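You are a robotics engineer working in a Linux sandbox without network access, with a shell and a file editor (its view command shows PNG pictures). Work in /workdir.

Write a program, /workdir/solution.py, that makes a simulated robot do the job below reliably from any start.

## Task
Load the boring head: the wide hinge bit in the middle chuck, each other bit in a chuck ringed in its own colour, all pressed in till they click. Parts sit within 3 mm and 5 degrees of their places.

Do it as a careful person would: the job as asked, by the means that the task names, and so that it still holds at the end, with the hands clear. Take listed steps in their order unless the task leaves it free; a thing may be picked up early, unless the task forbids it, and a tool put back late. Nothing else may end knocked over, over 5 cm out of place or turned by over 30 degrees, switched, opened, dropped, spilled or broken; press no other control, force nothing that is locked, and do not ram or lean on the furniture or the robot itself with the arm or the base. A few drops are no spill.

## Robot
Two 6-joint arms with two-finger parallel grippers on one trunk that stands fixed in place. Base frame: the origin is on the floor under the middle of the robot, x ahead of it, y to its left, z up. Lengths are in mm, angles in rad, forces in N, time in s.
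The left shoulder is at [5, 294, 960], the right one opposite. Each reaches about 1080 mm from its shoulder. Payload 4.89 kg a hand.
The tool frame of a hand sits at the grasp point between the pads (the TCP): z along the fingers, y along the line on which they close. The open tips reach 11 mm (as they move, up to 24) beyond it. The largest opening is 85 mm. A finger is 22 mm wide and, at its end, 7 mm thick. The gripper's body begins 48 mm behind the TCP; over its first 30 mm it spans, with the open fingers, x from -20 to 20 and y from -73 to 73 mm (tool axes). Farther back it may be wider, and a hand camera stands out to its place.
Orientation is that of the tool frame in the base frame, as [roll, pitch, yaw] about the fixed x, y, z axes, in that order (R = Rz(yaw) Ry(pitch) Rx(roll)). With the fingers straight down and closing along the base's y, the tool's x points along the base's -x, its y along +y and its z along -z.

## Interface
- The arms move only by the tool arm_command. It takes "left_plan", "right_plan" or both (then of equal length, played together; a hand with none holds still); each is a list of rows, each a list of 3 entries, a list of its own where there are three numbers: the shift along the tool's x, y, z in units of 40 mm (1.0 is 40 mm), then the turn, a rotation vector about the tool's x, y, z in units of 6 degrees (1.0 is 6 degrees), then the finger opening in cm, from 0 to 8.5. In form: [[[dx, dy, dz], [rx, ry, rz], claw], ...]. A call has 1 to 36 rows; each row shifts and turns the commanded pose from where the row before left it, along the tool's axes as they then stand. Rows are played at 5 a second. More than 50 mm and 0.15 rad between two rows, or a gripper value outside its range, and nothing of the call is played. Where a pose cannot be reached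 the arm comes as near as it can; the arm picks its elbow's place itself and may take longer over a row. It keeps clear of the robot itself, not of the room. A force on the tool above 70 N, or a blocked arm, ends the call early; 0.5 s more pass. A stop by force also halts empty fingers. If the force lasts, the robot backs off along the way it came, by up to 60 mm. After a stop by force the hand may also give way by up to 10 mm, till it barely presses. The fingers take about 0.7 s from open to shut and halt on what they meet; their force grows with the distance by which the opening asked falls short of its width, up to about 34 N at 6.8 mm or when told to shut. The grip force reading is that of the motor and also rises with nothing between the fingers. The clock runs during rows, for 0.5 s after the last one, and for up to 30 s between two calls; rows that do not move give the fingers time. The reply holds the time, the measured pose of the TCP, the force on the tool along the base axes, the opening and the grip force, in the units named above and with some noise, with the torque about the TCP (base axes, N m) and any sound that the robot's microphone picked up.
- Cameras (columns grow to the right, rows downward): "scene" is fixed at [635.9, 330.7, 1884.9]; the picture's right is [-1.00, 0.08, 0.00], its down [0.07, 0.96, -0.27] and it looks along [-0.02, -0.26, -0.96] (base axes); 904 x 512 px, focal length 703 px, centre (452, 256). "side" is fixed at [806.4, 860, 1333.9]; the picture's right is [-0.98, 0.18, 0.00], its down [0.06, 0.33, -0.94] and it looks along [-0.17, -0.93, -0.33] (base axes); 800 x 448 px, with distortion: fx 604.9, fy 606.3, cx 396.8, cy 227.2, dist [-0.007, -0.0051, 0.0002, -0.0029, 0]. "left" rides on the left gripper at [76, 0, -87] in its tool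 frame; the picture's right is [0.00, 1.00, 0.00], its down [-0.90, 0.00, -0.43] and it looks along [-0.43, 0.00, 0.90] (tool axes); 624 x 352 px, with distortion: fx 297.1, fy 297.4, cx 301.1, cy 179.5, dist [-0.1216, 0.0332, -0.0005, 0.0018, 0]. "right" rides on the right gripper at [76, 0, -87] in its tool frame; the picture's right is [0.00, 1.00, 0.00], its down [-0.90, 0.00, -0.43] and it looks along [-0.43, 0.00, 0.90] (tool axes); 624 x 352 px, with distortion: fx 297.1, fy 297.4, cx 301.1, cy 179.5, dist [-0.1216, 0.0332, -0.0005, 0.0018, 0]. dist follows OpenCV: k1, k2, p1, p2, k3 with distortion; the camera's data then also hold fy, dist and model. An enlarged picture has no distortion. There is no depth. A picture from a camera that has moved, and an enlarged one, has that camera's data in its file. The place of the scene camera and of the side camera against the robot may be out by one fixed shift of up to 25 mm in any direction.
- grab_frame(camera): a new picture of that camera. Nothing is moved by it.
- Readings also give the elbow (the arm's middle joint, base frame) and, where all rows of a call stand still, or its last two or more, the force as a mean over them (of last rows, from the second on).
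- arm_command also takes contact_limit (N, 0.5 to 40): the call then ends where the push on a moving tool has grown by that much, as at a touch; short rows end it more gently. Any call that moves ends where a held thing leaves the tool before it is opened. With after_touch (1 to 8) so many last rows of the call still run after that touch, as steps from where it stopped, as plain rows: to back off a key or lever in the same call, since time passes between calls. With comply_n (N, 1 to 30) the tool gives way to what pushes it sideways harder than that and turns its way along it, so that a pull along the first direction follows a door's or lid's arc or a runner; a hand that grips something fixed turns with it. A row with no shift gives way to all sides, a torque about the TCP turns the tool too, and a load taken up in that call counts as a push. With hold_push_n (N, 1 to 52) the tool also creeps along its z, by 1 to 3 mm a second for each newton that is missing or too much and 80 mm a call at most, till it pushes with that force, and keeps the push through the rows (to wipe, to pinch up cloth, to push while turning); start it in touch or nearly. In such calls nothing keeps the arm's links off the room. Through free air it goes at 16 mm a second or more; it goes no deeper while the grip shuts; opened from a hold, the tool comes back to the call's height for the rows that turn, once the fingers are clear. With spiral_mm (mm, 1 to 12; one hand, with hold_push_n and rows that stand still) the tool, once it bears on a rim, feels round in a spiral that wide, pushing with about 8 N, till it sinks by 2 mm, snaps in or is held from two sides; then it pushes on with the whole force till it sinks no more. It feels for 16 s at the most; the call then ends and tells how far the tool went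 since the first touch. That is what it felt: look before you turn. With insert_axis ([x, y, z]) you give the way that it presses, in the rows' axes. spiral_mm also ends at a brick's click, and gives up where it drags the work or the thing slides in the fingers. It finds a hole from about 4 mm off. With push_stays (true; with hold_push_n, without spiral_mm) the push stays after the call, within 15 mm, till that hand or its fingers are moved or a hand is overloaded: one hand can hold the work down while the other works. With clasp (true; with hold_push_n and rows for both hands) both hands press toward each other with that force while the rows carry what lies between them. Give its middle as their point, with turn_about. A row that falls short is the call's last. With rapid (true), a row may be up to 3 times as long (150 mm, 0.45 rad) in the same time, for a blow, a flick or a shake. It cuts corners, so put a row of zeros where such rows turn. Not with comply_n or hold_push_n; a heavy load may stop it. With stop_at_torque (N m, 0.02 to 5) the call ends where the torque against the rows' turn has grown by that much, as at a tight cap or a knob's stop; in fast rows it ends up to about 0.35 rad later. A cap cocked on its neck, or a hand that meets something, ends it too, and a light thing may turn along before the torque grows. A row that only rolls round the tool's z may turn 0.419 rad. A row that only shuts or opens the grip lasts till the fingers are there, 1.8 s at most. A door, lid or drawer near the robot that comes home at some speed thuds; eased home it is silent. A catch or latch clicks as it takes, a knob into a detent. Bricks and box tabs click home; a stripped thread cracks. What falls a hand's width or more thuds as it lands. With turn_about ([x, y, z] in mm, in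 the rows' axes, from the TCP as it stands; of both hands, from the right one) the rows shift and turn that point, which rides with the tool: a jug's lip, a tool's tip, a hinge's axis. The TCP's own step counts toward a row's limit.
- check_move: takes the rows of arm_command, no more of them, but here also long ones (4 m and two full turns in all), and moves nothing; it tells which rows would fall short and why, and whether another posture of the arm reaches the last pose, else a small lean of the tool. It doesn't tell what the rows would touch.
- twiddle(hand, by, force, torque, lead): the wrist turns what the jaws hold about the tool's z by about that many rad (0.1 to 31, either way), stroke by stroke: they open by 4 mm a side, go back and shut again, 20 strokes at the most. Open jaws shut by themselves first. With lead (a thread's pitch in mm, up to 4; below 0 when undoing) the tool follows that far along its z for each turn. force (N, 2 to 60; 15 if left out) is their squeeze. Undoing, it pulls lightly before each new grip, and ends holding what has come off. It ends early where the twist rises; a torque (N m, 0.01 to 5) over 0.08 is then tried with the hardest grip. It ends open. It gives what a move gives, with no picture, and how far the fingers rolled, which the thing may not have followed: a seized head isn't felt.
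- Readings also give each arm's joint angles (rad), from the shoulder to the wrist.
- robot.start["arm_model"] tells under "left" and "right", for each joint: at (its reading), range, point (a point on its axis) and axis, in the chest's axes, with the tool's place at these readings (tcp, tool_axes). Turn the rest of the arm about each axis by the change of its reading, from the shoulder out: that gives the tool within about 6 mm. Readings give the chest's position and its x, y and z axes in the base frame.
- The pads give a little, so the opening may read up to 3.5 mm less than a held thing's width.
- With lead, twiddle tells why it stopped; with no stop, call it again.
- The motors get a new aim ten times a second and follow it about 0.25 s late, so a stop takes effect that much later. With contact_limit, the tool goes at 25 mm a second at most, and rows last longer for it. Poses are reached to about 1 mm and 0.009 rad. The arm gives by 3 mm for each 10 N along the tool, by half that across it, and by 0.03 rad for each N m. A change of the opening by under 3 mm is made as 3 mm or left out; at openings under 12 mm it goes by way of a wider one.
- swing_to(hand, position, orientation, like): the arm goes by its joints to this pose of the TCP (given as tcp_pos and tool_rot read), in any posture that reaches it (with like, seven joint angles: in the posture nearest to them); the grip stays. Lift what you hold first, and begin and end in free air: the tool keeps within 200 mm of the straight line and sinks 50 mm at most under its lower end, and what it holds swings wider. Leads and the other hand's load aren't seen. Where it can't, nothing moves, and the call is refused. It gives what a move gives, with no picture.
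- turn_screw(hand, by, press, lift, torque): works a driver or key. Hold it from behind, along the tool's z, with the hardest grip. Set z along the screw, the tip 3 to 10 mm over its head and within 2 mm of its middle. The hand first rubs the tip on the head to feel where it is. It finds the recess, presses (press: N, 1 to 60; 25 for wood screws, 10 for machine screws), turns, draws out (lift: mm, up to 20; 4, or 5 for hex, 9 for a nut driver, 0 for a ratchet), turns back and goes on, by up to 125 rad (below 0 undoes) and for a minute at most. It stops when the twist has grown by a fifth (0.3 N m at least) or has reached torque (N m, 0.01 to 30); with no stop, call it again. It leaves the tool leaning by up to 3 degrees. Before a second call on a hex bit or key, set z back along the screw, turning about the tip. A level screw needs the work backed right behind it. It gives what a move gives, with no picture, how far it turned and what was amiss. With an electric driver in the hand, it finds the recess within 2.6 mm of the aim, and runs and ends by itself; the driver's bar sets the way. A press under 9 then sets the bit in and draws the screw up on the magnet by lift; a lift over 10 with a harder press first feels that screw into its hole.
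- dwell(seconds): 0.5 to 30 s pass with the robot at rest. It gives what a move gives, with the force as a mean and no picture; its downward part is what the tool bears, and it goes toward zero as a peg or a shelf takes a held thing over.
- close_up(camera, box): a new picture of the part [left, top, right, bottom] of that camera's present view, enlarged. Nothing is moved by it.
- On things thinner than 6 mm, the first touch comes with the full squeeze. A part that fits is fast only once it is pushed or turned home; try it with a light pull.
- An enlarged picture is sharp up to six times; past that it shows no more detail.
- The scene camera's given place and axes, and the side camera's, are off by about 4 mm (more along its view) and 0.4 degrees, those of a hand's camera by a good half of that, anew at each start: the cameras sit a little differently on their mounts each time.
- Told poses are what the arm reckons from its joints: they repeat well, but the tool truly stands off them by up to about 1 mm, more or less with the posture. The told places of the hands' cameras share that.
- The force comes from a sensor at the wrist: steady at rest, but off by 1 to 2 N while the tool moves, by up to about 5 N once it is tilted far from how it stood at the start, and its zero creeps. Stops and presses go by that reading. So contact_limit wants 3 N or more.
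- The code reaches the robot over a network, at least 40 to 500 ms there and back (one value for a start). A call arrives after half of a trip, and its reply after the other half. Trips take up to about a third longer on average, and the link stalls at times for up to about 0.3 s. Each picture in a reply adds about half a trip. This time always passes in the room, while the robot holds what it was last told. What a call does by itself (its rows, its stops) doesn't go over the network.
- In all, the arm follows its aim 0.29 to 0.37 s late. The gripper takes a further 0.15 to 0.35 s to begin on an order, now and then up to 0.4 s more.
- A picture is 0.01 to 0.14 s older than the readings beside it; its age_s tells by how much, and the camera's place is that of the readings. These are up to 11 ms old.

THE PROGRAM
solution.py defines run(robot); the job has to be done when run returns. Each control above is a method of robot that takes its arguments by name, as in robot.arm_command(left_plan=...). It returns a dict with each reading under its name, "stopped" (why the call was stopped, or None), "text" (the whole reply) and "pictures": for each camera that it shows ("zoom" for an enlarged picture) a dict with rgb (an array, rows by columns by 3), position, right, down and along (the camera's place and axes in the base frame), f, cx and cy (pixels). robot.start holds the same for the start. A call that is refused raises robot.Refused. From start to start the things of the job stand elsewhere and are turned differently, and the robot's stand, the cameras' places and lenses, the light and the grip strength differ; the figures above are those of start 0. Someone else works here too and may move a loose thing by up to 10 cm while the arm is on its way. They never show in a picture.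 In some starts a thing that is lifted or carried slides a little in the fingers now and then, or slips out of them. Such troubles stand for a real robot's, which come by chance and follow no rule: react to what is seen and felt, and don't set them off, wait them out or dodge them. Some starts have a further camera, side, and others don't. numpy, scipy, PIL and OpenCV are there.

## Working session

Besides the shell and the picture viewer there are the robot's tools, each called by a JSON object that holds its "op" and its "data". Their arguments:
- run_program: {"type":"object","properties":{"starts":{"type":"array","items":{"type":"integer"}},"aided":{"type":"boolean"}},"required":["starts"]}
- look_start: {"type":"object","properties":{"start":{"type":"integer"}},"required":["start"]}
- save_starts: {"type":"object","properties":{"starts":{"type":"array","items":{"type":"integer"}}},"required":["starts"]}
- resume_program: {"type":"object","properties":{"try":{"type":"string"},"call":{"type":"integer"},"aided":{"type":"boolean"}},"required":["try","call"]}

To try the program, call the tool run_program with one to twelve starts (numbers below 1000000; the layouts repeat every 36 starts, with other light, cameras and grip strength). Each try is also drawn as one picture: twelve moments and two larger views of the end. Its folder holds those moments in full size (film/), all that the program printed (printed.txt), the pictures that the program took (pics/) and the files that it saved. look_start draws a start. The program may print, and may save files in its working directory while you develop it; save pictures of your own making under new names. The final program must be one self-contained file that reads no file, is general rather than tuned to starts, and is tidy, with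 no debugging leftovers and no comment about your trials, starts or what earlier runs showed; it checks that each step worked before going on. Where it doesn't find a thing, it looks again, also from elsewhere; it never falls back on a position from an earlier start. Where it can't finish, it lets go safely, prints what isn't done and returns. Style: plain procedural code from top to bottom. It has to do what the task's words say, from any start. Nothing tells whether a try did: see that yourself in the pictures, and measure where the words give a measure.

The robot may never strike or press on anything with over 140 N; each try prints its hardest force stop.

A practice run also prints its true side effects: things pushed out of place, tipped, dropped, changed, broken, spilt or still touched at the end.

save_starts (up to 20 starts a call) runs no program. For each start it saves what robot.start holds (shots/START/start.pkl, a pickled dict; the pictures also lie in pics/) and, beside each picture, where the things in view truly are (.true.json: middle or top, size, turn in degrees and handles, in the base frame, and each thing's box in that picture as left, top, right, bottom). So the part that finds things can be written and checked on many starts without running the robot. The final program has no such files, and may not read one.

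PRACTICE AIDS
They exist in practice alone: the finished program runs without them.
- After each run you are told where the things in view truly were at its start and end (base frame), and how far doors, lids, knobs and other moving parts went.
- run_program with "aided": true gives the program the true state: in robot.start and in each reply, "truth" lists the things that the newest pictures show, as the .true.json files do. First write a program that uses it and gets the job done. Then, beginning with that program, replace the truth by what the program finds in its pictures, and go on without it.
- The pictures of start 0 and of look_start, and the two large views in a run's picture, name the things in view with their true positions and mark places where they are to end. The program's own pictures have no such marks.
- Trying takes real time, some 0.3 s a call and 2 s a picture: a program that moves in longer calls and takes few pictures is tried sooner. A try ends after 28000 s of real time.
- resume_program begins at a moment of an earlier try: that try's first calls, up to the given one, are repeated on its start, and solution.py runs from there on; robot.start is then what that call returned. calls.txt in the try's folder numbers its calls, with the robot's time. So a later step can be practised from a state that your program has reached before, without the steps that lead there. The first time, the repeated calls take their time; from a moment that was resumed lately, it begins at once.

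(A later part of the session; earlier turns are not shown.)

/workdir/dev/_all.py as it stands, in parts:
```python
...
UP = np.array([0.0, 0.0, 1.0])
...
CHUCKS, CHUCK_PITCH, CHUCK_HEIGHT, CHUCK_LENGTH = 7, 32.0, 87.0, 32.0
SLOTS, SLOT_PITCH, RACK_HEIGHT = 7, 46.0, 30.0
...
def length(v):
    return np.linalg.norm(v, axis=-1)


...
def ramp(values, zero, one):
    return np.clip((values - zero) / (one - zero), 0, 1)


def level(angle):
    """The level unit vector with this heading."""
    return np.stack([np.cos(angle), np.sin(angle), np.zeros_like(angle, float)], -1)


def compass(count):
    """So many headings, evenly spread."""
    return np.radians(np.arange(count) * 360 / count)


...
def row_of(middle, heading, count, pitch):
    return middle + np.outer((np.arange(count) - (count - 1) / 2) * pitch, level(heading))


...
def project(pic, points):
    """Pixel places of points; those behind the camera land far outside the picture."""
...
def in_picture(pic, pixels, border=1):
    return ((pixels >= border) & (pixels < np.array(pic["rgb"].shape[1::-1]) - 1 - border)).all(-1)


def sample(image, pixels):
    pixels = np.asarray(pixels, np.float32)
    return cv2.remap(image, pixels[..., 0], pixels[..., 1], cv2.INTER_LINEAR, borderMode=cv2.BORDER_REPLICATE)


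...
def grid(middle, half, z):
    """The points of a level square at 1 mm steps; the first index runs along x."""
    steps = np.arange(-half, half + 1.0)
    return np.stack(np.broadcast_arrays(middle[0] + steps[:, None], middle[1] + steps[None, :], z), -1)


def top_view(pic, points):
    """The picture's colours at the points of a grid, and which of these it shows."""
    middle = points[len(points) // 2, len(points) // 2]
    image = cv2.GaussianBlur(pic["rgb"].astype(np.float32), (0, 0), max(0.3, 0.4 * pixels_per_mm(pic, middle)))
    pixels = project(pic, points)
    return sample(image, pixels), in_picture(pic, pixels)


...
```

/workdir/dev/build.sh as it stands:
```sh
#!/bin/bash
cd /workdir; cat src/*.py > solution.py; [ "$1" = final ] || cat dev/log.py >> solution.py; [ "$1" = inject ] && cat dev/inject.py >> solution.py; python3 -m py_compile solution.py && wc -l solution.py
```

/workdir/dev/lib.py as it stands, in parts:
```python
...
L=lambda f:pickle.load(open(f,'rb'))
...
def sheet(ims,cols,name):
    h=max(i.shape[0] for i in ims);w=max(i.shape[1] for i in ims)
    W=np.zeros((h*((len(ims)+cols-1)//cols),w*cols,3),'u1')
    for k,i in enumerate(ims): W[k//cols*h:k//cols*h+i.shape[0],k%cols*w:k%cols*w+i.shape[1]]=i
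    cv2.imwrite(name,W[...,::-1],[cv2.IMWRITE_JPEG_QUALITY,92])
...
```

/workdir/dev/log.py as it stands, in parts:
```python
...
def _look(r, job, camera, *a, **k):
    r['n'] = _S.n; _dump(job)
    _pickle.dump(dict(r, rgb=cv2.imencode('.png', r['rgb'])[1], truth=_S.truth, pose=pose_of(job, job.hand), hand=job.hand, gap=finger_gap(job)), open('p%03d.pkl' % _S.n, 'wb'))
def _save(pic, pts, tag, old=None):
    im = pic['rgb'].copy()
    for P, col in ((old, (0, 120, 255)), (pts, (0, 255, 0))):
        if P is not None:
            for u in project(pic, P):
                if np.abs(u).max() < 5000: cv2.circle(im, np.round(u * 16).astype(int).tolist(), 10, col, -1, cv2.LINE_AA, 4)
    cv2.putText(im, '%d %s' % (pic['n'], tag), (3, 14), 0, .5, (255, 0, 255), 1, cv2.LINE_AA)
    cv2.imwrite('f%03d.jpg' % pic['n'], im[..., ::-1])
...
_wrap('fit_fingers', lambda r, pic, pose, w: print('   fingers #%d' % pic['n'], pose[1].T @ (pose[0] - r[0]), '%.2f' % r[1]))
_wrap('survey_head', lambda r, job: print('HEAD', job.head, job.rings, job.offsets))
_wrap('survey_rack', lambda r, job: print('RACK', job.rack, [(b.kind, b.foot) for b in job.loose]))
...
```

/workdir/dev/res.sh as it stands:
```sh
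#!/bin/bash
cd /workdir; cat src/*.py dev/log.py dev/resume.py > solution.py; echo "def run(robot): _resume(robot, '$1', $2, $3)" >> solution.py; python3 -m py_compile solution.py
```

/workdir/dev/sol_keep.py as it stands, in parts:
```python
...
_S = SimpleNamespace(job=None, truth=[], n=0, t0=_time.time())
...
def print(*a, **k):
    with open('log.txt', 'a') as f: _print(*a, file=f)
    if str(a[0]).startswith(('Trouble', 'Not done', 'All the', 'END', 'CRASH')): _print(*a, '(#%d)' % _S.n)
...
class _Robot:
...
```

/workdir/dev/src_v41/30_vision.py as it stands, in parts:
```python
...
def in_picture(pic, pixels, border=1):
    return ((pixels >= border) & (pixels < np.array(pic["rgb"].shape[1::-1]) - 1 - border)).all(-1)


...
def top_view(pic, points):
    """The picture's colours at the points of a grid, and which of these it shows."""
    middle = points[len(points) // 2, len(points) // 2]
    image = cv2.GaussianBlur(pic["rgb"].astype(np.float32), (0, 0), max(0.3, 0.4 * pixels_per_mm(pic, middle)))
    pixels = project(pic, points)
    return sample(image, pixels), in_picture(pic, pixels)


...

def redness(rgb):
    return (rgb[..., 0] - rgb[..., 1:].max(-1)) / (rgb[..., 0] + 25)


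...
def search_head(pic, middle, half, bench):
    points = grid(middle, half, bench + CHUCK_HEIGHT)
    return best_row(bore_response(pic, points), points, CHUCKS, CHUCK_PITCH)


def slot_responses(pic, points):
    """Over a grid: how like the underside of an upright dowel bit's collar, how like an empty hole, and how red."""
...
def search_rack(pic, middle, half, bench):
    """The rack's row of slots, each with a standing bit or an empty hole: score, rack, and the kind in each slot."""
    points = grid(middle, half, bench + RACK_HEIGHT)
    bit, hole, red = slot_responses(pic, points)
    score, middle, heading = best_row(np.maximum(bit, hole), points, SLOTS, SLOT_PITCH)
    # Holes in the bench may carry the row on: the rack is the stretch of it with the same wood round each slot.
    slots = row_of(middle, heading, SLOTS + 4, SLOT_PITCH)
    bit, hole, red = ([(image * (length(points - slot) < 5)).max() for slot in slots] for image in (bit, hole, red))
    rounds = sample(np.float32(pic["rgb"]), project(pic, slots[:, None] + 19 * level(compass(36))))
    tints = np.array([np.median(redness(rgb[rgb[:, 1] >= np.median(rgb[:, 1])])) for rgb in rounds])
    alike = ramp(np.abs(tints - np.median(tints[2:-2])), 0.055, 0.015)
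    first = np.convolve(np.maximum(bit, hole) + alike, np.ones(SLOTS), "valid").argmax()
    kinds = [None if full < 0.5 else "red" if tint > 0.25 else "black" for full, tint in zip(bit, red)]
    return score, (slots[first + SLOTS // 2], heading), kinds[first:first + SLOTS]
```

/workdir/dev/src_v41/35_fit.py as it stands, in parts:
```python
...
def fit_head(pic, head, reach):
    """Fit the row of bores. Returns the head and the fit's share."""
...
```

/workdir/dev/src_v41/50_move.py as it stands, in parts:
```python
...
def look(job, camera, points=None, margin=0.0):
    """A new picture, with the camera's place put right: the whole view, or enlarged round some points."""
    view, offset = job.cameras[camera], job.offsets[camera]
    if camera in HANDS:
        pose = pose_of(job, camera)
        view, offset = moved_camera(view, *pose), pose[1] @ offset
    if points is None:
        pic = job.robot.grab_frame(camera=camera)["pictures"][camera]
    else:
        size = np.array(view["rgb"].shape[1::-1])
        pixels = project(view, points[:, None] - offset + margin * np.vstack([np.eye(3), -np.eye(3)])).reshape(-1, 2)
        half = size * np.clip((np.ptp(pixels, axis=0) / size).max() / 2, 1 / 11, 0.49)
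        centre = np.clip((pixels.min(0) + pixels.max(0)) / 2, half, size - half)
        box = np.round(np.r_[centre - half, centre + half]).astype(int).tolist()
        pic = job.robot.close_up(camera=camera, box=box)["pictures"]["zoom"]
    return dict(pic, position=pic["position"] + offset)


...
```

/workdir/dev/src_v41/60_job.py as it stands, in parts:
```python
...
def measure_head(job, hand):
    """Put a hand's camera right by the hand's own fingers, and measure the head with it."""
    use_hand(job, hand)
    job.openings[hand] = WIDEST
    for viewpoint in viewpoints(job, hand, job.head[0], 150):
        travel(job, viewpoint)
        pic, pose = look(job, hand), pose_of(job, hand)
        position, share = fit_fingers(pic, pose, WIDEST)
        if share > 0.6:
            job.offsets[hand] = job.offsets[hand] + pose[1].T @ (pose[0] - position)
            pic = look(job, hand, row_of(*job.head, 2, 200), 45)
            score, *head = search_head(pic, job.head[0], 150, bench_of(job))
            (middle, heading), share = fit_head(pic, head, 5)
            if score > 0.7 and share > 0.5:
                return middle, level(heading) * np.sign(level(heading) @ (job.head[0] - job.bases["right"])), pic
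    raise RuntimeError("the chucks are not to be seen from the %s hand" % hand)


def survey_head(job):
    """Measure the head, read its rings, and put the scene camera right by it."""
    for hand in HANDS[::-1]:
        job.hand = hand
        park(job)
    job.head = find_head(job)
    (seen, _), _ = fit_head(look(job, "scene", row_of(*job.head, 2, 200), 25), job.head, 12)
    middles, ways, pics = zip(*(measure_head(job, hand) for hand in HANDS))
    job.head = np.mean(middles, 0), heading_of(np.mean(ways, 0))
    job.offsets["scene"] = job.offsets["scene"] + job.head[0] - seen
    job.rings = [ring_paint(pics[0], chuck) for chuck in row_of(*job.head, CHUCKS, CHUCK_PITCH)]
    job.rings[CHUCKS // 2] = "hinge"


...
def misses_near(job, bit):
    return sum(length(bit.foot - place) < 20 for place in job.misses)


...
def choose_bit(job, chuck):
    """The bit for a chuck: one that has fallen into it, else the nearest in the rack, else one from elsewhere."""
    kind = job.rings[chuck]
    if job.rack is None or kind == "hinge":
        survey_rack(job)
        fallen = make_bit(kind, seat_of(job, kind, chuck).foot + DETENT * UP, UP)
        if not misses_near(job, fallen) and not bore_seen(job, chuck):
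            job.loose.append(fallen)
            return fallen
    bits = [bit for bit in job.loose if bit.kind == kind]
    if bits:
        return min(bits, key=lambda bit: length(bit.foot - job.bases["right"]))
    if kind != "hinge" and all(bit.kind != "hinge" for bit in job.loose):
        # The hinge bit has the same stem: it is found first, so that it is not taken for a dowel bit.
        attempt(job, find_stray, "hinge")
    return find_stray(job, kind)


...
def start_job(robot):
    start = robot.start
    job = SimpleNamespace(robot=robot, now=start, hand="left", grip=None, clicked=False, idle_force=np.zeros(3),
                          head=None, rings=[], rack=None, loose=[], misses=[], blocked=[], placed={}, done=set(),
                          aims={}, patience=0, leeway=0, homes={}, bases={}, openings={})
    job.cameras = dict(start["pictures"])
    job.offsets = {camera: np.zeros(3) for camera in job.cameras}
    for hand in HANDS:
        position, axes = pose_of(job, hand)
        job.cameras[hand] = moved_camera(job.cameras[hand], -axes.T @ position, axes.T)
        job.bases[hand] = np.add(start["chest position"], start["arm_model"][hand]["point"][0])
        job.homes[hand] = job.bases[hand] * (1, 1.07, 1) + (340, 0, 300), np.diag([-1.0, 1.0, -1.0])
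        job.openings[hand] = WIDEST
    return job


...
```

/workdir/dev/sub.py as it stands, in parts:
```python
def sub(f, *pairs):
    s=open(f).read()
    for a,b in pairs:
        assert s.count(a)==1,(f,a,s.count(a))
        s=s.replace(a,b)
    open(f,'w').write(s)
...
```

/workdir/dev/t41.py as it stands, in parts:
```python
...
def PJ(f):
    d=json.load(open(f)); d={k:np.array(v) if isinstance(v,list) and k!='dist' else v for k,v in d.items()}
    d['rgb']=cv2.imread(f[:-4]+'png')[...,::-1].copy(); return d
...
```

```bash
cd /workdir && cat > dev/t42.py <<'E'
__name__='x'; exec(open('/workdir/dev/lib.py').read())
R=L('dev/cast.pkl')
for d,o in R:
    if d.endswith('146'): print({k:(v[0],v[1],v[2]) for k,v in o.items()})
rows=[]
for f in sorted(glob.glob('shots/*/start.pkl')):
    st=L(f); s=int(f.split('/')[1]); pic=st['pictures']['scene']
    rgb,sh=top_view(pic,grid(np.array([850,0,0.]),120,900.)); w=rgb[sh&(rgb[...,1]>np.median(rgb[...,1]))]
    r=[s,np.median(w[:,1]),np.median(w[:,0]/w[:,1]),np.median(w[:,2]/w[:,1])]
    for c in ('left','right'):
        im=np.float32(st['pictures'][c]['rgb']).reshape(-1,3)+1; im=im[im[:,1]>40]
        r+=[np.percentile(im[:,0]/im[:,1],35),np.percentile(im[:,2]/im[:,1],65)]
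    rows.append(r)
A=np.array(rows); q=[0,1,5,25,50,75,95,99,100]
for j,n in enumerate('G R/G B/G lR lB rR rB'.split(),1):
    o=np.argsort(A[:,j]); print(n,np.percentile(A[:,j],q),A[o[:3],0],A[o[-3:],0])
E
python3 dev/t42.py
```

```text
{'scene': (array([162.55, 125.21, 107.74], dtype=float32), array([202.02, 142.65, 105.75], dtype=float32), array([0.7 , 0.23, 0.68, 0.24, 0.65, 0.23, 0.63], dtype=float32)), 'left': (array([138.96, 143.15, 141.36], dtype=float32), array([210.72, 184.66, 117.31], dtype=float32), array([0.63, 0.01, 0.62, 0.02, 0.64, 0.04, 0.64], dtype=float32)), 'right': (array([139.7 , 143.99, 143.51], dtype=float32), array([155.06, 133.65,  93.54], dtype=float32), array([0.53, 0.03, 0.57, 0.03, 0.57, 0.05, 0.53], dtype=float32))}
G [139.84 142.59 148.79 165.89 177.78 190.12 221.   229.03 246.74] [ 19. 202. 207.] [215. 230. 297.]
R/G [0.95 1.   1.05 1.1  1.12 1.15 1.2  1.23 1.26] [ 15. 109. 297.] [ 21. 220. 275.]
B/G [0.68 0.68 0.7  0.73 0.76 0.78 0.82 0.84 1.03] [ 23. 220. 240.] [297.  22.  15.]
lR [0.97 0.99 1.   1.05 1.08 1.11 1.15 1.17 1.19] [210. 288.  14.] [ 19. 278. 277.]
lB [0.76 0.77 0.79 0.82 0.84 0.88 0.92 0.93 0.93] [277.  23. 217.] [285. 222. 210.]
rR [0.97 1.   1.01 1.04 1.07 1.11 1.14 1.18 1.21] [ 16.   0. 285.] [ 19. 260.  13.]
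rB [0.76 0.77 0.79 0.82 0.85 0.88 0.91 0.92 0.94] [260. 225.  13.] [ 22. 274. 224.]
```

```bash
cd /workdir && cat > dev/t43.py <<'E'
__name__='x'; exec(open('/workdir/dev/t41.py').read().split('def one')[0])
for run in ('041_start146','030_start44','039_start134'):
  for f in sorted(glob.glob('runs/%s/pics/*_scene.json'%run))[:6]+sorted(glob.glob('runs/%s/pics/*_zoom.json'%run))[:1]:
    pic=PJ(f); rgb,sh=top_view(pic,grid(np.array([820,60,0.]),60,900.)); w=rgb[sh&(rgb[...,1]>np.median(rgb[...,1]))]
    print(f[5:],np.median(w,0),pic['rgb'].reshape(-1,3).mean(0))
ims=[PJ(f)['rgb'] for f in sorted(glob.glob('runs/041_start146/pics/*_scene.json'))[:2]]
sheet([cv2.resize(i,None,fx=.7,fy=.7) for i in ims],2,'dev/m.jpg')
E
python3 dev/t43.py
```

```text
041_start146/pics/000_scene.json [252.58 183.18 133.38] [161.19 121.87  91.26]
041_start146/pics/004_scene.json [253.69 186.37 135.57] [162.27 122.69  91.51]
041_start146/pics/018_scene.json [253.77 186.22 135.68] [162.28 122.69  91.51]
041_start146/pics/020_scene.json [253.65 186.27 135.36] [162.28 122.68  91.51]
041_start146/pics/054_scene.json [253.67 186.31 135.45] [162.27 122.71  91.53]
041_start146/pics/060_scene.json [253.68 186.29 135.26] [162.28 122.71  91.53]
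041_start146/pics/005_zoom.json [220.83 164.85 134.48] [197.88 139.07  97.47]
030_start44/pics/000_scene.json [198.56 167.94 116.15] [109.43  96.33  75.45]
030_start44/pics/004_scene.json [200.74 170.27 118.15] [106.72  90.99  68.11]
030_start44/pics/018_scene.json [200.89 170.41 118.26] [106.7   90.97  68.1 ]
030_start44/pics/020_scene.json [200.84 170.28 118.16] [106.69  90.96  68.09]
030_start44/pics/183_scene.json [201.12 170.7  118.37] [107.01  91.23  68.29]
030_start44/pics/185_scene.json [201.23 170.74 118.59] [107.    91.22  68.28]
030_start44/pics/005_zoom.json [144.69 137.14 104.83] [138.27 112.21  76.28]
039_start134/pics/000_scene.json [213.4  176.97 129.57] [115.47 106.56  84.39]
039_start134/pics/004_scene.json [212.89 176.34 129.03] [115.74 106.67  84.17]
039_start134/pics/018_scene.json [212.73 176.34 128.87] [115.76 106.68  84.17]
039_start134/pics/020_scene.json [212.61 176.35 128.97] [115.75 106.68  84.18]
039_start134/pics/187_scene.json [230.66 193.79 141.05] [115.86 106.77  84.24]
039_start134/pics/189_scene.json [230.69 193.81 141.  ] [115.86 106.77  84.25]
039_start134/pics/005_zoom.json [203.75 162.49 115.82] [151.47 132.56  94.49]
```

View /workdir/dev/m.jpg

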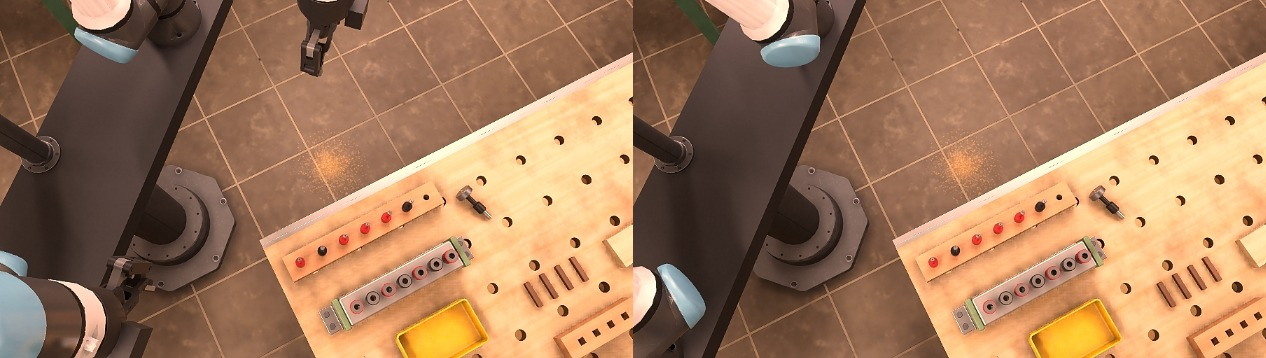

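```bash
cd /workdir && cat > dev/t44.py <<'E'
__name__='x'; exec(open('/workdir/dev/t41.py').read().split('def one')[0])
R=L('dev/cast.pkl'); q=[0,5,25,50,75,95,100]
def case(pic,head,z,half):
    pts=row_of(*head,200,1.0)[:,None]+np.arange(-half,half+1)[:,None]*level(head[1]+np.pi/2)-z*UP
    u=project(pic,pts); c=sample(np.float32(pic['rgb']),u)[in_picture(pic,u)]+1
    c=c[(c[:,1]>np.percentile(c[:,1],40))]
    return np.median(c/c[:,1:2],0)
def wood(pic,head):
    rgb,sh=top_view(pic,grid(head[0],140,900.)); w=rgb[sh&(rgb[...,1]>np.median(rgb[...,1]))]
    return np.median(w/w[:,1:2],0)
for cam in ('scene','left','right'):
    F=[];Cs=[];W=[]
    for d,o in R:
        pic=PJ(o[cam][4]); h=o[cam][5]; F.append(o[cam][0]/o[cam][0][1]); Cs.append(case(pic,h,32,18))
        if cam!='scene': pic=PJ(sorted(glob.glob(d+'/pics/*_%s.json'%cam))[1])
        else: pic=PJ(sorted(glob.glob(d+'/pics/*_scene.json'))[1])
        W.append(wood(pic,h))
    F,Cs,W=map(np.array,(F,Cs,W)); print(cam)
    for n,X in (('case',Cs),('wood',W),('wood/face',W/F),('wood/case',W/Cs)):
        print(' %-10s'%n,np.percentile(X[:,0],q),'%.3f'%X[:,0].std(),np.percentile(X[:,2],q),'%.3f'%X[:,2].std())
E
python3 dev/t44.py; cat dev/t32.py | head -40
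```

```text
scene
 case       [0.89 0.93 0.97 0.99 1.01 1.05 1.29] 0.053 [0.86 0.9  0.95 0.97 1.   1.04 1.07] 0.042
 wood       [0.99 1.04 1.1  1.12 1.15 1.2  1.35] 0.054 [0.68 0.7  0.74 0.76 0.79 0.82 0.84] 0.037
 wood/face  [1.04 1.1  1.12 1.13 1.14 1.16 1.17] 0.023 [0.74 0.76 0.78 0.79 0.79 0.8  0.81] 0.013
 wood/case  [1.05 1.1  1.12 1.13 1.14 1.16 1.17] 0.022 [0.75 0.77 0.77 0.78 0.79 0.8  0.81] 0.011
left
 case       [0.93 0.96 0.99 1.01 1.03 1.06 1.08] 0.032 [0.86 0.9  0.93 0.96 0.99 1.02 1.06] 0.039
 wood       [1.05 1.07 1.11 1.13 1.16 1.2  1.24] 0.039 [0.69 0.69 0.73 0.76 0.77 0.81 0.83] 0.033
 wood/face  [1.06 1.08 1.1  1.11 1.14 1.16 1.17] 0.026 [0.75 0.77 0.79 0.8  0.81 0.83 0.84] 0.019
 wood/case  [1.06 1.09 1.11 1.12 1.13 1.16 1.18] 0.023 [0.76 0.77 0.78 0.79 0.79 0.8  0.81] 0.012
right
 case       [0.87 0.92 0.97 0.99 1.01 1.06 1.1 ] 0.042 [0.88 0.91 0.96 0.98 1.   1.04 1.12] 0.042
 wood       [0.99 1.05 1.09 1.12 1.15 1.21 1.22] 0.047 [0.69 0.71 0.76 0.78 0.8  0.84 0.88] 0.038
 wood/face  [1.09 1.11 1.13 1.14 1.15 1.16 1.17] 0.017 [0.76 0.76 0.78 0.79 0.79 0.81 0.83] 0.014
 wood/case  [1.1  1.1  1.12 1.13 1.14 1.15 1.16] 0.015 [0.77 0.77 0.79 0.79 0.8  0.81 0.83] 0.011
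__name__='x'; exec(open('/workdir/dev/t8.py').read())
R={r[0]:r for r in L('dev/more.pkl')}
for s in (269,295,240,272,284):
    _,sc,head,D,H,O=R[s]; job=world(s%36); pic=L(f'shots/{s}/start.pkl')['pictures']['scene']
    (seen,_),sh=fit_head(pic,head,12); off=job.head[0]-seen
    pic=dict(pic,position=pic['position']+off)
    hb=job.loose.pop(); solids=known_solids(job)
    G=search_lying(pic,'hinge',grid(job.head[0],380,900.),solids,14)
    print(s,[(round(g[0],2),int(length(g[1].foot-hb.foot)),int(rests_on(g[1],solids))) for g in G])
    G=search_lying(pic,'hinge',grid(hb.foot+40*hb.axis,50,900.),solids,4)
    print('   ',[(round(g[0],2),int(length(g[1].foot-hb.foot)),int(rests_on(g[1],solids))) for g in G])
```

```bash
cd /workdir && python3 - <<'E'
exec(open('dev/sub.py').read())
sub('src/30_vision.py',('''def redness(rgb):''','''def white_gains(pic, head):
    """The gains of the three channels that make the top of the head's case grey."""
    points = row_of(*head, 200, 1.0)[:, None] + np.outer(np.arange(-18, 19), level(head[1] + np.pi / 2))
    colours = sample(pic["rgb"], project(pic, points - CHUCK_LENGTH * UP)).reshape(-1, 3) + 1
    lit = colours[colours[:, 1] >= np.percentile(colours[:, 1], 40)]
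    return np.median(lit[:, 1:2] / lit, 0)


def redness(rgb):'''),
('pic["rgb"].astype(np.float32)','pic["rgb"]'),
('np.float32(pic["rgb"])','pic["rgb"]'))
sub('src/35_fit.py',('pic["rgb"].astype(np.float32)','pic["rgb"]'),('np.float32(pic["rgb"])','pic["rgb"]'))
sub('src/50_move.py',('''"""A new picture, with the camera's place put right: the whole view, or enlarged round some points."""''',
'''"""A new picture, with the camera's place and colours put right: the whole view, or enlarged round some points."""'''),
('''    return dict(pic, position=pic["position"] + offset)
''','''    return dict(pic, position=pic["position"] + offset, rgb=np.float32(pic["rgb"] * job.gains[camera]))


def balance(job, camera, pic, head):
    """Put a camera's colours right by its picture of the head. Returns that picture in the new colours."""
    gains = white_gains(pic, head)
    job.gains[camera] = job.gains[camera] * gains
    return dict(pic, rgb=pic["rgb"] * gains)
'''))
sub('src/60_job.py',
('''                return middle, level(heading) * np.sign(level(heading) @ (job.head[0] - job.bases["right"])), pic
''','''                outward = level(heading) * np.sign(level(heading) @ (job.head[0] - job.bases["right"]))
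                return middle, outward, balance(job, hand, pic, (middle, heading))
'''),
('''    (seen, _), _ = fit_head(look(job, "scene", row_of(*job.head, 2, 200), 25), job.head, 12)
''','''    pic = look(job, "scene", row_of(*job.head, 2, 200), 25)
    seen, _ = fit_head(pic, job.head, 12)
    balance(job, "scene", pic, seen)
'''),
('job.head[0] - seen\n','job.head[0] - seen[0]\n'),
('''key=lambda bit: length(bit.foot - job.bases["right"]))''','''key=lambda bit: (misses_near(job, bit), length(bit.foot - job.bases["right"])))'''),
('''    job.offsets = {camera: np.zeros(3) for camera in job.cameras}
''','''    job.offsets = {camera: np.zeros(3) for camera in job.cameras}
    job.gains = {camera: np.ones(3) for camera in job.cameras}
'''))
sub('dev/log.py',("cv2.imencode('.png', r['rgb'])","cv2.imencode('.png', np.uint8(r['rgb'].clip(0, 255)))"),("im = pic['rgb'].copy()","im = np.uint8(pic['rgb'].clip(0, 255))"),
("job.rings, job.offsets))","job.rings, job.offsets, {k: np.round(100 * v) for k, v in job.gains.items()}))"))
E
grep -n '"rgb"' src/*.py | cut -c1-150
cat > dev/t45.py <<'E'
__name__='x'; exec(open('/workdir/dev/t41.py').read().split('def one')[0])
R=L('dev/cast.pkl'); q=[0,5,25,50,75,95,100]
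def one(a):
    d,o=a; z=sorted(glob.glob(d+'/pics/*_zoom.json')); pic=PJ(z[0]); pic['rgb']=np.float32(pic['rgb'])
    sc=PJ(sorted(glob.glob(d+'/pics/*_scene.json'))[2]); sc['rgb']=np.float32(sc['rgb'])
    s,*h=search_head(sc,np.array([750.,0,0]),400,900.); h2,sh=fit_head(pic,h,12); g=white_gains(pic,h2)
    off=o['left'][5][0]-h2[0]
    res=[]
    for G in (np.ones(3,'f'),g):
        p=dict(sc,rgb=sc['rgb']*G,position=sc['position']+off); s,r,k=search_rack(p,h2[0]+off,380,900.)
        for f in z[3:6]:
            p=PJ(f)
            if p['position'][2]>1450: break
        p=dict(p,rgb=np.float32(p['rgb'])*G,position=p['position']+off); s,r,k=search_rack(p,r[0],170,900.)
        pts=grid(r[0],170,930.); b,ho,red=slot_responses(p,pts)
        res.append((s,k,np.array([(red*(length(pts-sl)<5)).max() for sl in row_of(*r,7,46)])))
    return d,sh,g,res
from multiprocessing import Pool
sys.modules['__main__'].one=one; one.__module__='__main__'
with Pool(2) as p: X=p.map(one,R)
print('share',np.sort([x[1] for x in X])[:6])
for j in (0,1):
    T=np.array([x[3][j][2] for x in X]); print('score',min(x[3][j][0] for x in X),'red',np.percentile(T[:,[0,2,3,4]],q),'black',np.percentile(T[:,[1,5]],q))
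    print([(x[0],x[3][j][1]) for x in X if x[3][j][1]!=['red','black','red','red','red','black',None]])
E
time python3 dev/t45.py
```

```text
src/30_vision.py:19:    return ((pixels >= border) & (pixels < np.array(pic["rgb"].shape[1::-1]) - 1 - border)).all(-1)
src/30_vision.py:40:    image = cv2.GaussianBlur(pic["rgb"], (0, 0), max(0.3, 0.4 * pixels_per_mm(pic, middle)))
src/30_vision.py:67:    colours = sample(pic["rgb"], project(pic, points - CHUCK_LENGTH * UP)).reshape(-1, 3) + 1
src/30_vision.py:132:    rounds = sample(pic["rgb"], project(pic, slots[:, None] + 19 * level(compass(36))))
src/35_fit.py:151:    image = cv2.GaussianBlur(pic["rgb"], (0, 0), max(0.6, 0.15 * scale))
src/35_fit.py:264:    colours = sample(pic["rgb"], project(pic, points[None]))
src/50_move.py:135:        size = np.array(view["rgb"].shape[1::-1])
src/50_move.py:141:    return dict(pic, position=pic["position"] + offset, rgb=np.float32(pic["rgb"] * job.gains[camera]))
src/50_move.py:148:    return dict(pic, rgb=pic["rgb"] * gains)
share [0.94 0.95 0.96 0.96 0.96 0.96]
score 0.8247054219245911 red [0.37 0.46 0.57 0.6  0.63 0.66 0.71] black [0.   0.01 0.08 0.1  0.12 0.15 0.28]
[('runs/041_start146', ['red', 'red', 'red', 'red', 'red', 'red', None])]
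score 0.8304539322853088 red [0.1  0.47 0.57 0.61 0.62 0.65 0.66] black [0.06 0.07 0.09 0.1  0.12 0.14 0.63]
[('runs/041_start146', [None, 'red', 'black', 'red', 'red', 'red', 'black'])]
real	4m17.102s
user	8m3.225s
sys	0m10.720s
```

```bash
cd /workdir && cat > dev/t46.py <<'E'
__name__='x'; exec(open('/workdir/dev/t41.py').read().split('def one')[0])
import re
def PK(f):
    p=L(f); p['rgb']=np.float32(cv2.imdecode(p['rgb'],1)); return p
def cues(pic,middle,heading):
    points=grid(middle,240,930.); bit,hole,red=slot_responses(pic,points)
    slots=row_of(middle,heading,SLOTS+4,SLOT_PITCH)
    bit,hole,red=(np.array([(image*(length(points-slot)<5)).max() for slot in slots]) for image in (bit,hole,red))
    rounds=sample(pic["rgb"],project(pic,slots[:,None]+19*level(compass(36))))
    tints=np.array([np.median(redness(rgb[rgb[:,1]>=np.median(rgb[:,1])])) for rgb in rounds])
    return bit,hole,red,tints
def one(d):
    T=open(d+'/log.txt').read(); out=[]
    m=re.search(r'head #(\d+) \[(.*?)\] (\S+)',T); pic=PK(d+'/p%03d.pkl'%int(m[1])); g=white_gains(pic,(np.array(m[2].split(),float),np.radians(float(m[3]))))
    for m in re.finditer(r'rack #(\d+) \[(.*?)\] (\S+) share (\S+) (\w+)',T):
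        if float(m[4])<.35: continue
        pic=PK(d+'/p%03d.pkl'%int(m[1])); pic['rgb']*=g
        out.append((d,m[1],m[5],cues(pic,np.array(m[2].split(),float),np.radians(float(m[3])))))
    return out
from multiprocessing import Pool
sys.modules['__main__'].one=one; one.__module__='__main__'
D=sorted(sum([glob.glob('runs/%s_start*'%r) for r in ('030','031','032','039')],[]))
with Pool(2) as p: X=sum(p.map(one,D),[])
for n in (19,70):
    pic=PJ('runs/041_start146/pics/%03d_zoom.json'%n); pic['rgb']=np.float32(pic['rgb']*(1/1.29,1,1/.86)); X.append(('146',n,'',cues(pic,np.array([667,41,930.]),.8028)))
pickle.dump(X,open('dev/cues.pkl','wb'))
E
time python3 dev/t46.py; cat > dev/t47.py <<'E'
__name__='x'; exec(open('/workdir/dev/lib.py').read())
X=L('dev/cues.pkl'); print(len(X))
F={'add1':lambda s,a:s+a,'add.6':lambda s,a:s+.6*a,'add.5':lambda s,a:s+.5*a,'prod':lambda s,a:s*(1+a),'mix':lambda s,a:s+a*(.3+.7*s),'none':lambda s,a:s}
for n,f in F.items():
    M=[]
    for d,c,k,(b,h,r,t) in X:
        a=ramp(np.abs(t-np.median(t[2:-2])),.055,.015); v=np.convolve(f(np.maximum(b,h),a),np.ones(7),'valid'); M.append(v[2]-np.delete(v,2).max())
    o=np.argsort(M)[:5]; print(n,[(X[i][0][-3:],X[i][1],round(float(M[i]),2)) for i in o])
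for x in X[-2:]: print(x[3][3],np.maximum(x[3][0],x[3][1]))
E
python3 dev/t47.py
```

```text
111
add1 [('146', 19, -0.16), ('146', 70, -0.03), ('125', '14', 0.79), ('t44', '14', 0.84), ('125', '201', 1.0)]
add.6 [('146', 19, 0.24), ('146', 70, 0.32), ('125', '14', 0.39), ('t44', '14', 0.44), ('125', '201', 0.6)]
add.5 [('125', '14', 0.29), ('t44', '14', 0.34), ('146', 19, 0.34), ('146', 70, 0.41), ('125', '201', 0.5)]
prod [('125', '14', 0.58), ('t44', '14', 0.67), ('146', 19, 0.68), ('128', '14', 0.79), ('146', 70, 0.81)]
mix [('146', 19, 0.43), ('146', 70, 0.56), ('125', '14', 0.64), ('t44', '14', 0.72), ('128', '14', 0.87)]
none [('125', '14', -0.21), ('t44', '14', -0.16), ('125', '181', 0.0), ('t44', '152', 0.0), ('125', '201', 0.0)]
[ 0.07  0.1   0.11  0.14  0.12  0.11  0.11  0.1   0.05 -0.01 -0.1 ] [0.09 0.16 0.84 0.83 0.85 0.93 0.98 1.   1.   0.   0.  ]
[ 0.08  0.11  0.03  0.1   0.12  0.11  0.11  0.1   0.05 -0.01 -0.1 ] [0.09 0.16 1.   0.83 0.85 0.93 0.98 1.   1.   0.   0.  ]
real	0m25.861s
user	0m47.092s
sys	0m1.497s
```

```bash
cd /workdir && python3 - <<'E'
exec(open('dev/sub.py').read())
sub('src/30_vision.py',('np.maximum(bit, hole) + alike','np.maximum(bit, hole) * (1 + alike)'))
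E
cat > dev/t48.py <<'E'
__name__='x'; exec(open('/workdir/dev/lib.py').read())
rows=[]
for f in sorted(glob.glob('shots/*/start.pkl')):
    st=L(f); s=int(f.split('/')[1]); r={}
    for c,pic in st['pictures'].items():
        im=np.float32(pic['rgb']); g=im[...,1]; px=im.reshape(-1,3)+1; px=px[(px[:,1]>35)&(px.max(1)<250)]
        lap=np.abs(cv2.Laplacian(g,-1)); 
        r[c]=(np.percentile(px[:,0]/px[:,1],30),np.percentile(px[:,2]/px[:,1],70),np.percentile(g,90),(im.max(-1)>252).mean(),np.median(lap),np.percentile(lap,99.5)/np.percentile(g,90))
    rows.append((s,r))
for c in ('scene','left','right'):
    A=np.array([r[c] for s,r in rows]); S=np.array([s for s,r in rows]); print(c,len(S))
    for j,n in enumerate('R/G B/G G90 sat grain sharp'.split()):
        o=np.argsort(A[:,j]); print('  %-6s'%n,'med %.2f'%np.median(A[:,j]),' low',*['%d:%.2f'%(S[i],A[i,j]) for i in o[:3]],' high',*['%d:%.2f'%(S[i],A[i,j]) for i in o[-3:]])
E
python3 dev/t48.py
```

```text
scene 136
  R/G    med 1.06  low 109:0.93 20:0.95 15:0.96  high 290:1.16 220:1.16 275:1.18
  B/G    med 0.87  low 220:0.77 7:0.79 284:0.80  high 251:0.99 297:0.99 22:1.00
  G90    med 192.50  low 220:155.00 284:155.00 236:160.00  high 205:245.00 238:245.00 297:255.00
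  sat    med 0.01  low 18:0.00 19:0.00 223:0.00  high 30:0.17 205:0.18 297:0.23
  grain  med 4.00  low 16:2.00 203:2.00 216:2.00  high 265:6.00 268:6.00 5:6.00
  sharp  med 0.81  low 30:0.43 26:0.45 106:0.46  high 32:1.57 296:1.63 21:1.76
left 136
  R/G    med 1.08  low 210:0.96 288:0.98 14:0.99  high 19:1.16 278:1.16 277:1.18
  B/G    med 0.85  low 277:0.77 23:0.77 217:0.78  high 285:0.93 222:0.94 210:0.94
  G90    med 184.50  low 9:108.00 208:123.00 26:139.00  high 213:231.00 34:237.00 205:244.00
  sat    med 0.00  low 10:0.00 109:0.00 11:0.00  high 213:0.10 297:0.10 205:0.15
  grain  med 4.00  low 19:2.00 223:2.00 32:2.00  high 253:7.00 213:7.00 202:7.00
  sharp  med 0.39  low 292:0.17 2:0.17 215:0.18  high 287:0.92 9:0.93 263:0.93
right 136
  R/G    med 1.07  low 16:0.96 0:0.99 285:1.00  high 19:1.16 260:1.18 13:1.21
  B/G    med 0.86  low 260:0.77 225:0.78 13:0.78  high 22:0.93 274:0.93 224:0.95
  G90    med 179.50  low 282:134.00 28:138.00 221:142.00  high 22:232.00 261:239.00 249:254.00
  sat    med 0.00  low 18:0.00 20:0.00 16:0.00  high 225:0.11 261:0.12 249:0.16
  grain  med 4.00  low 209:2.00 207:2.00 235:2.00  high 255:6.00 250:6.00 262:7.00
  sharp  med 0.39  low 252:0.16 269:0.17 2:0.17  high 13:0.86 201:0.92 200:0.95
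```

{"op": "save_starts", "data": {"starts": [300,301,302,303,304,305,306,307,308,309,310,311,312,313,314,315,316,317,318,319]}}

```text
shots/300: start.pkl, pics/000_scene.true.json, pics/000_right.true.json, pics/000_left.true.json, pics/000_side.true.json
shots/301: start.pkl, pics/000_scene.true.json, pics/000_right.true.json, pics/000_left.true.json, pics/000_side.true.json
shots/302: start.pkl, pics/000_scene.true.json, pics/000_right.true.json, pics/000_left.true.json, pics/000_side.true.json
shots/303: start.pkl, pics/000_scene.true.json, pics/000_right.true.json, pics/000_left.true.json, pics/000_side.true.json
shots/304: start.pkl, pics/000_scene.true.json, pics/000_right.true.json, pics/000_left.true.json, pics/000_side.true.json
shots/305: start.pkl, pics/000_scene.true.json, pics/000_right.true.json, pics/000_left.true.json, pics/000_side.true.json
shots/306: start.pkl, pics/000_scene.true.json, pics/000_right.true.json, pics/000_left.true.json, pics/000_side.true.json
shots/307: start.pkl, pics/000_scene.true.json, pics/000_right.true.json, pics/000_left.true.json, pics/000_side.true.json
shots/308: start.pkl, pics/000_scene.true.json, pics/000_right.true.json, pics/000_left.true.json, pics/000_side.true.json
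shots/309: start.pkl, pics/000_scene.true.json, pics/000_right.true.json, pics/000_left.true.json, pics/000_side.true.json
shots/310: start.pkl, pics/000_scene.true.json, pics/000_right.true.json, pics/000_left.true.json, pics/000_side.true.json
shots/311: start.pkl, pics/000_scene.true.json, pics/000_right.true.json, pics/000_left.true.json, pics/000_side.true.json
shots/312: start.pkl, pics/000_scene.true.json, pics/000_right.true.json, pics/000_left.true.json, pics/000_side.true.json
shots/313: start.pkl, pics/000_scene.true.json, pics/000_right.true.json, pics/000_left.true.json, pics/000_side.true.json
shots/314: start.pkl, pics/000_scene.true.json, pics/000_right.true.json, pics/000_left.true.json, pics/000_side.true.json
shots/315: start.pkl, pics/000_scene.true.json, pics/000_right.true.json, pics/000_left.true.json, pics/000_side.true.json
shots/316: start.pkl, pics/000_scene.true.json, pics/000_right.true.json, pics/000_left.true.json, pics/000_side.true.json
shots/317: start.pkl, pics/000_scene.true.json, pics/000_right.true.json, pics/000_left.true.json, pics/000_side.true.json
shots/318: start.pkl, pics/000_scene.true.json, pics/000_right.true.json, pics/000_left.true.json, pics/000_side.true.json
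shots/319: start.pkl, pics/000_scene.true.json, pics/000_right.true.json, pics/000_left.true.json, pics/000_side.true.json
```

```bash
cd /workdir && cat > dev/stress.py <<'E'

# ---- stress: spoil the pictures
_look0 = _Robot.__getattr__
def _spoil(s, n):
    f = _look0(s, n)
    def g(**k):
        r = f(**k)
        if n in ('grab_frame', 'close_up'):
            if 'P' not in _S.__dict__:
                rng = np.random.default_rng(int(s.start['pictures']['scene']['rgb'].sum()) % 100000); _S.rng = rng
                _S.P = {c: (np.array([rng.choice([.78, .85, 1.18, 1.28]), 1, rng.choice([.8, 1, 1.25])]) * rng.uniform(.75, 1.15), rng.uniform(.1, 1.1), rng.uniform(0, 5)) for c in ('scene', 'side', 'left', 'right')}
                print('STRESS', {c: (np.round(100 * p[0]), round(p[1], 1), round(p[2], 1)) for c, p in _S.P.items()})
            gain, blur, grain = _S.P[k['camera']]
            for p in r['pictures'].values():
                im = cv2.GaussianBlur(np.float32(p['rgb']), (0, 0), blur) * gain
                p['rgb'] = np.uint8((im + _S.rng.normal(0, grain, im.shape)).clip(0, 255))
        return r
    return g
_Robot.__getattr__ = _spoil
E
dev/build.sh && cat dev/stress.py >> solution.py && python3 -m py_compile solution.py
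```

```text
1496 solution.py
```

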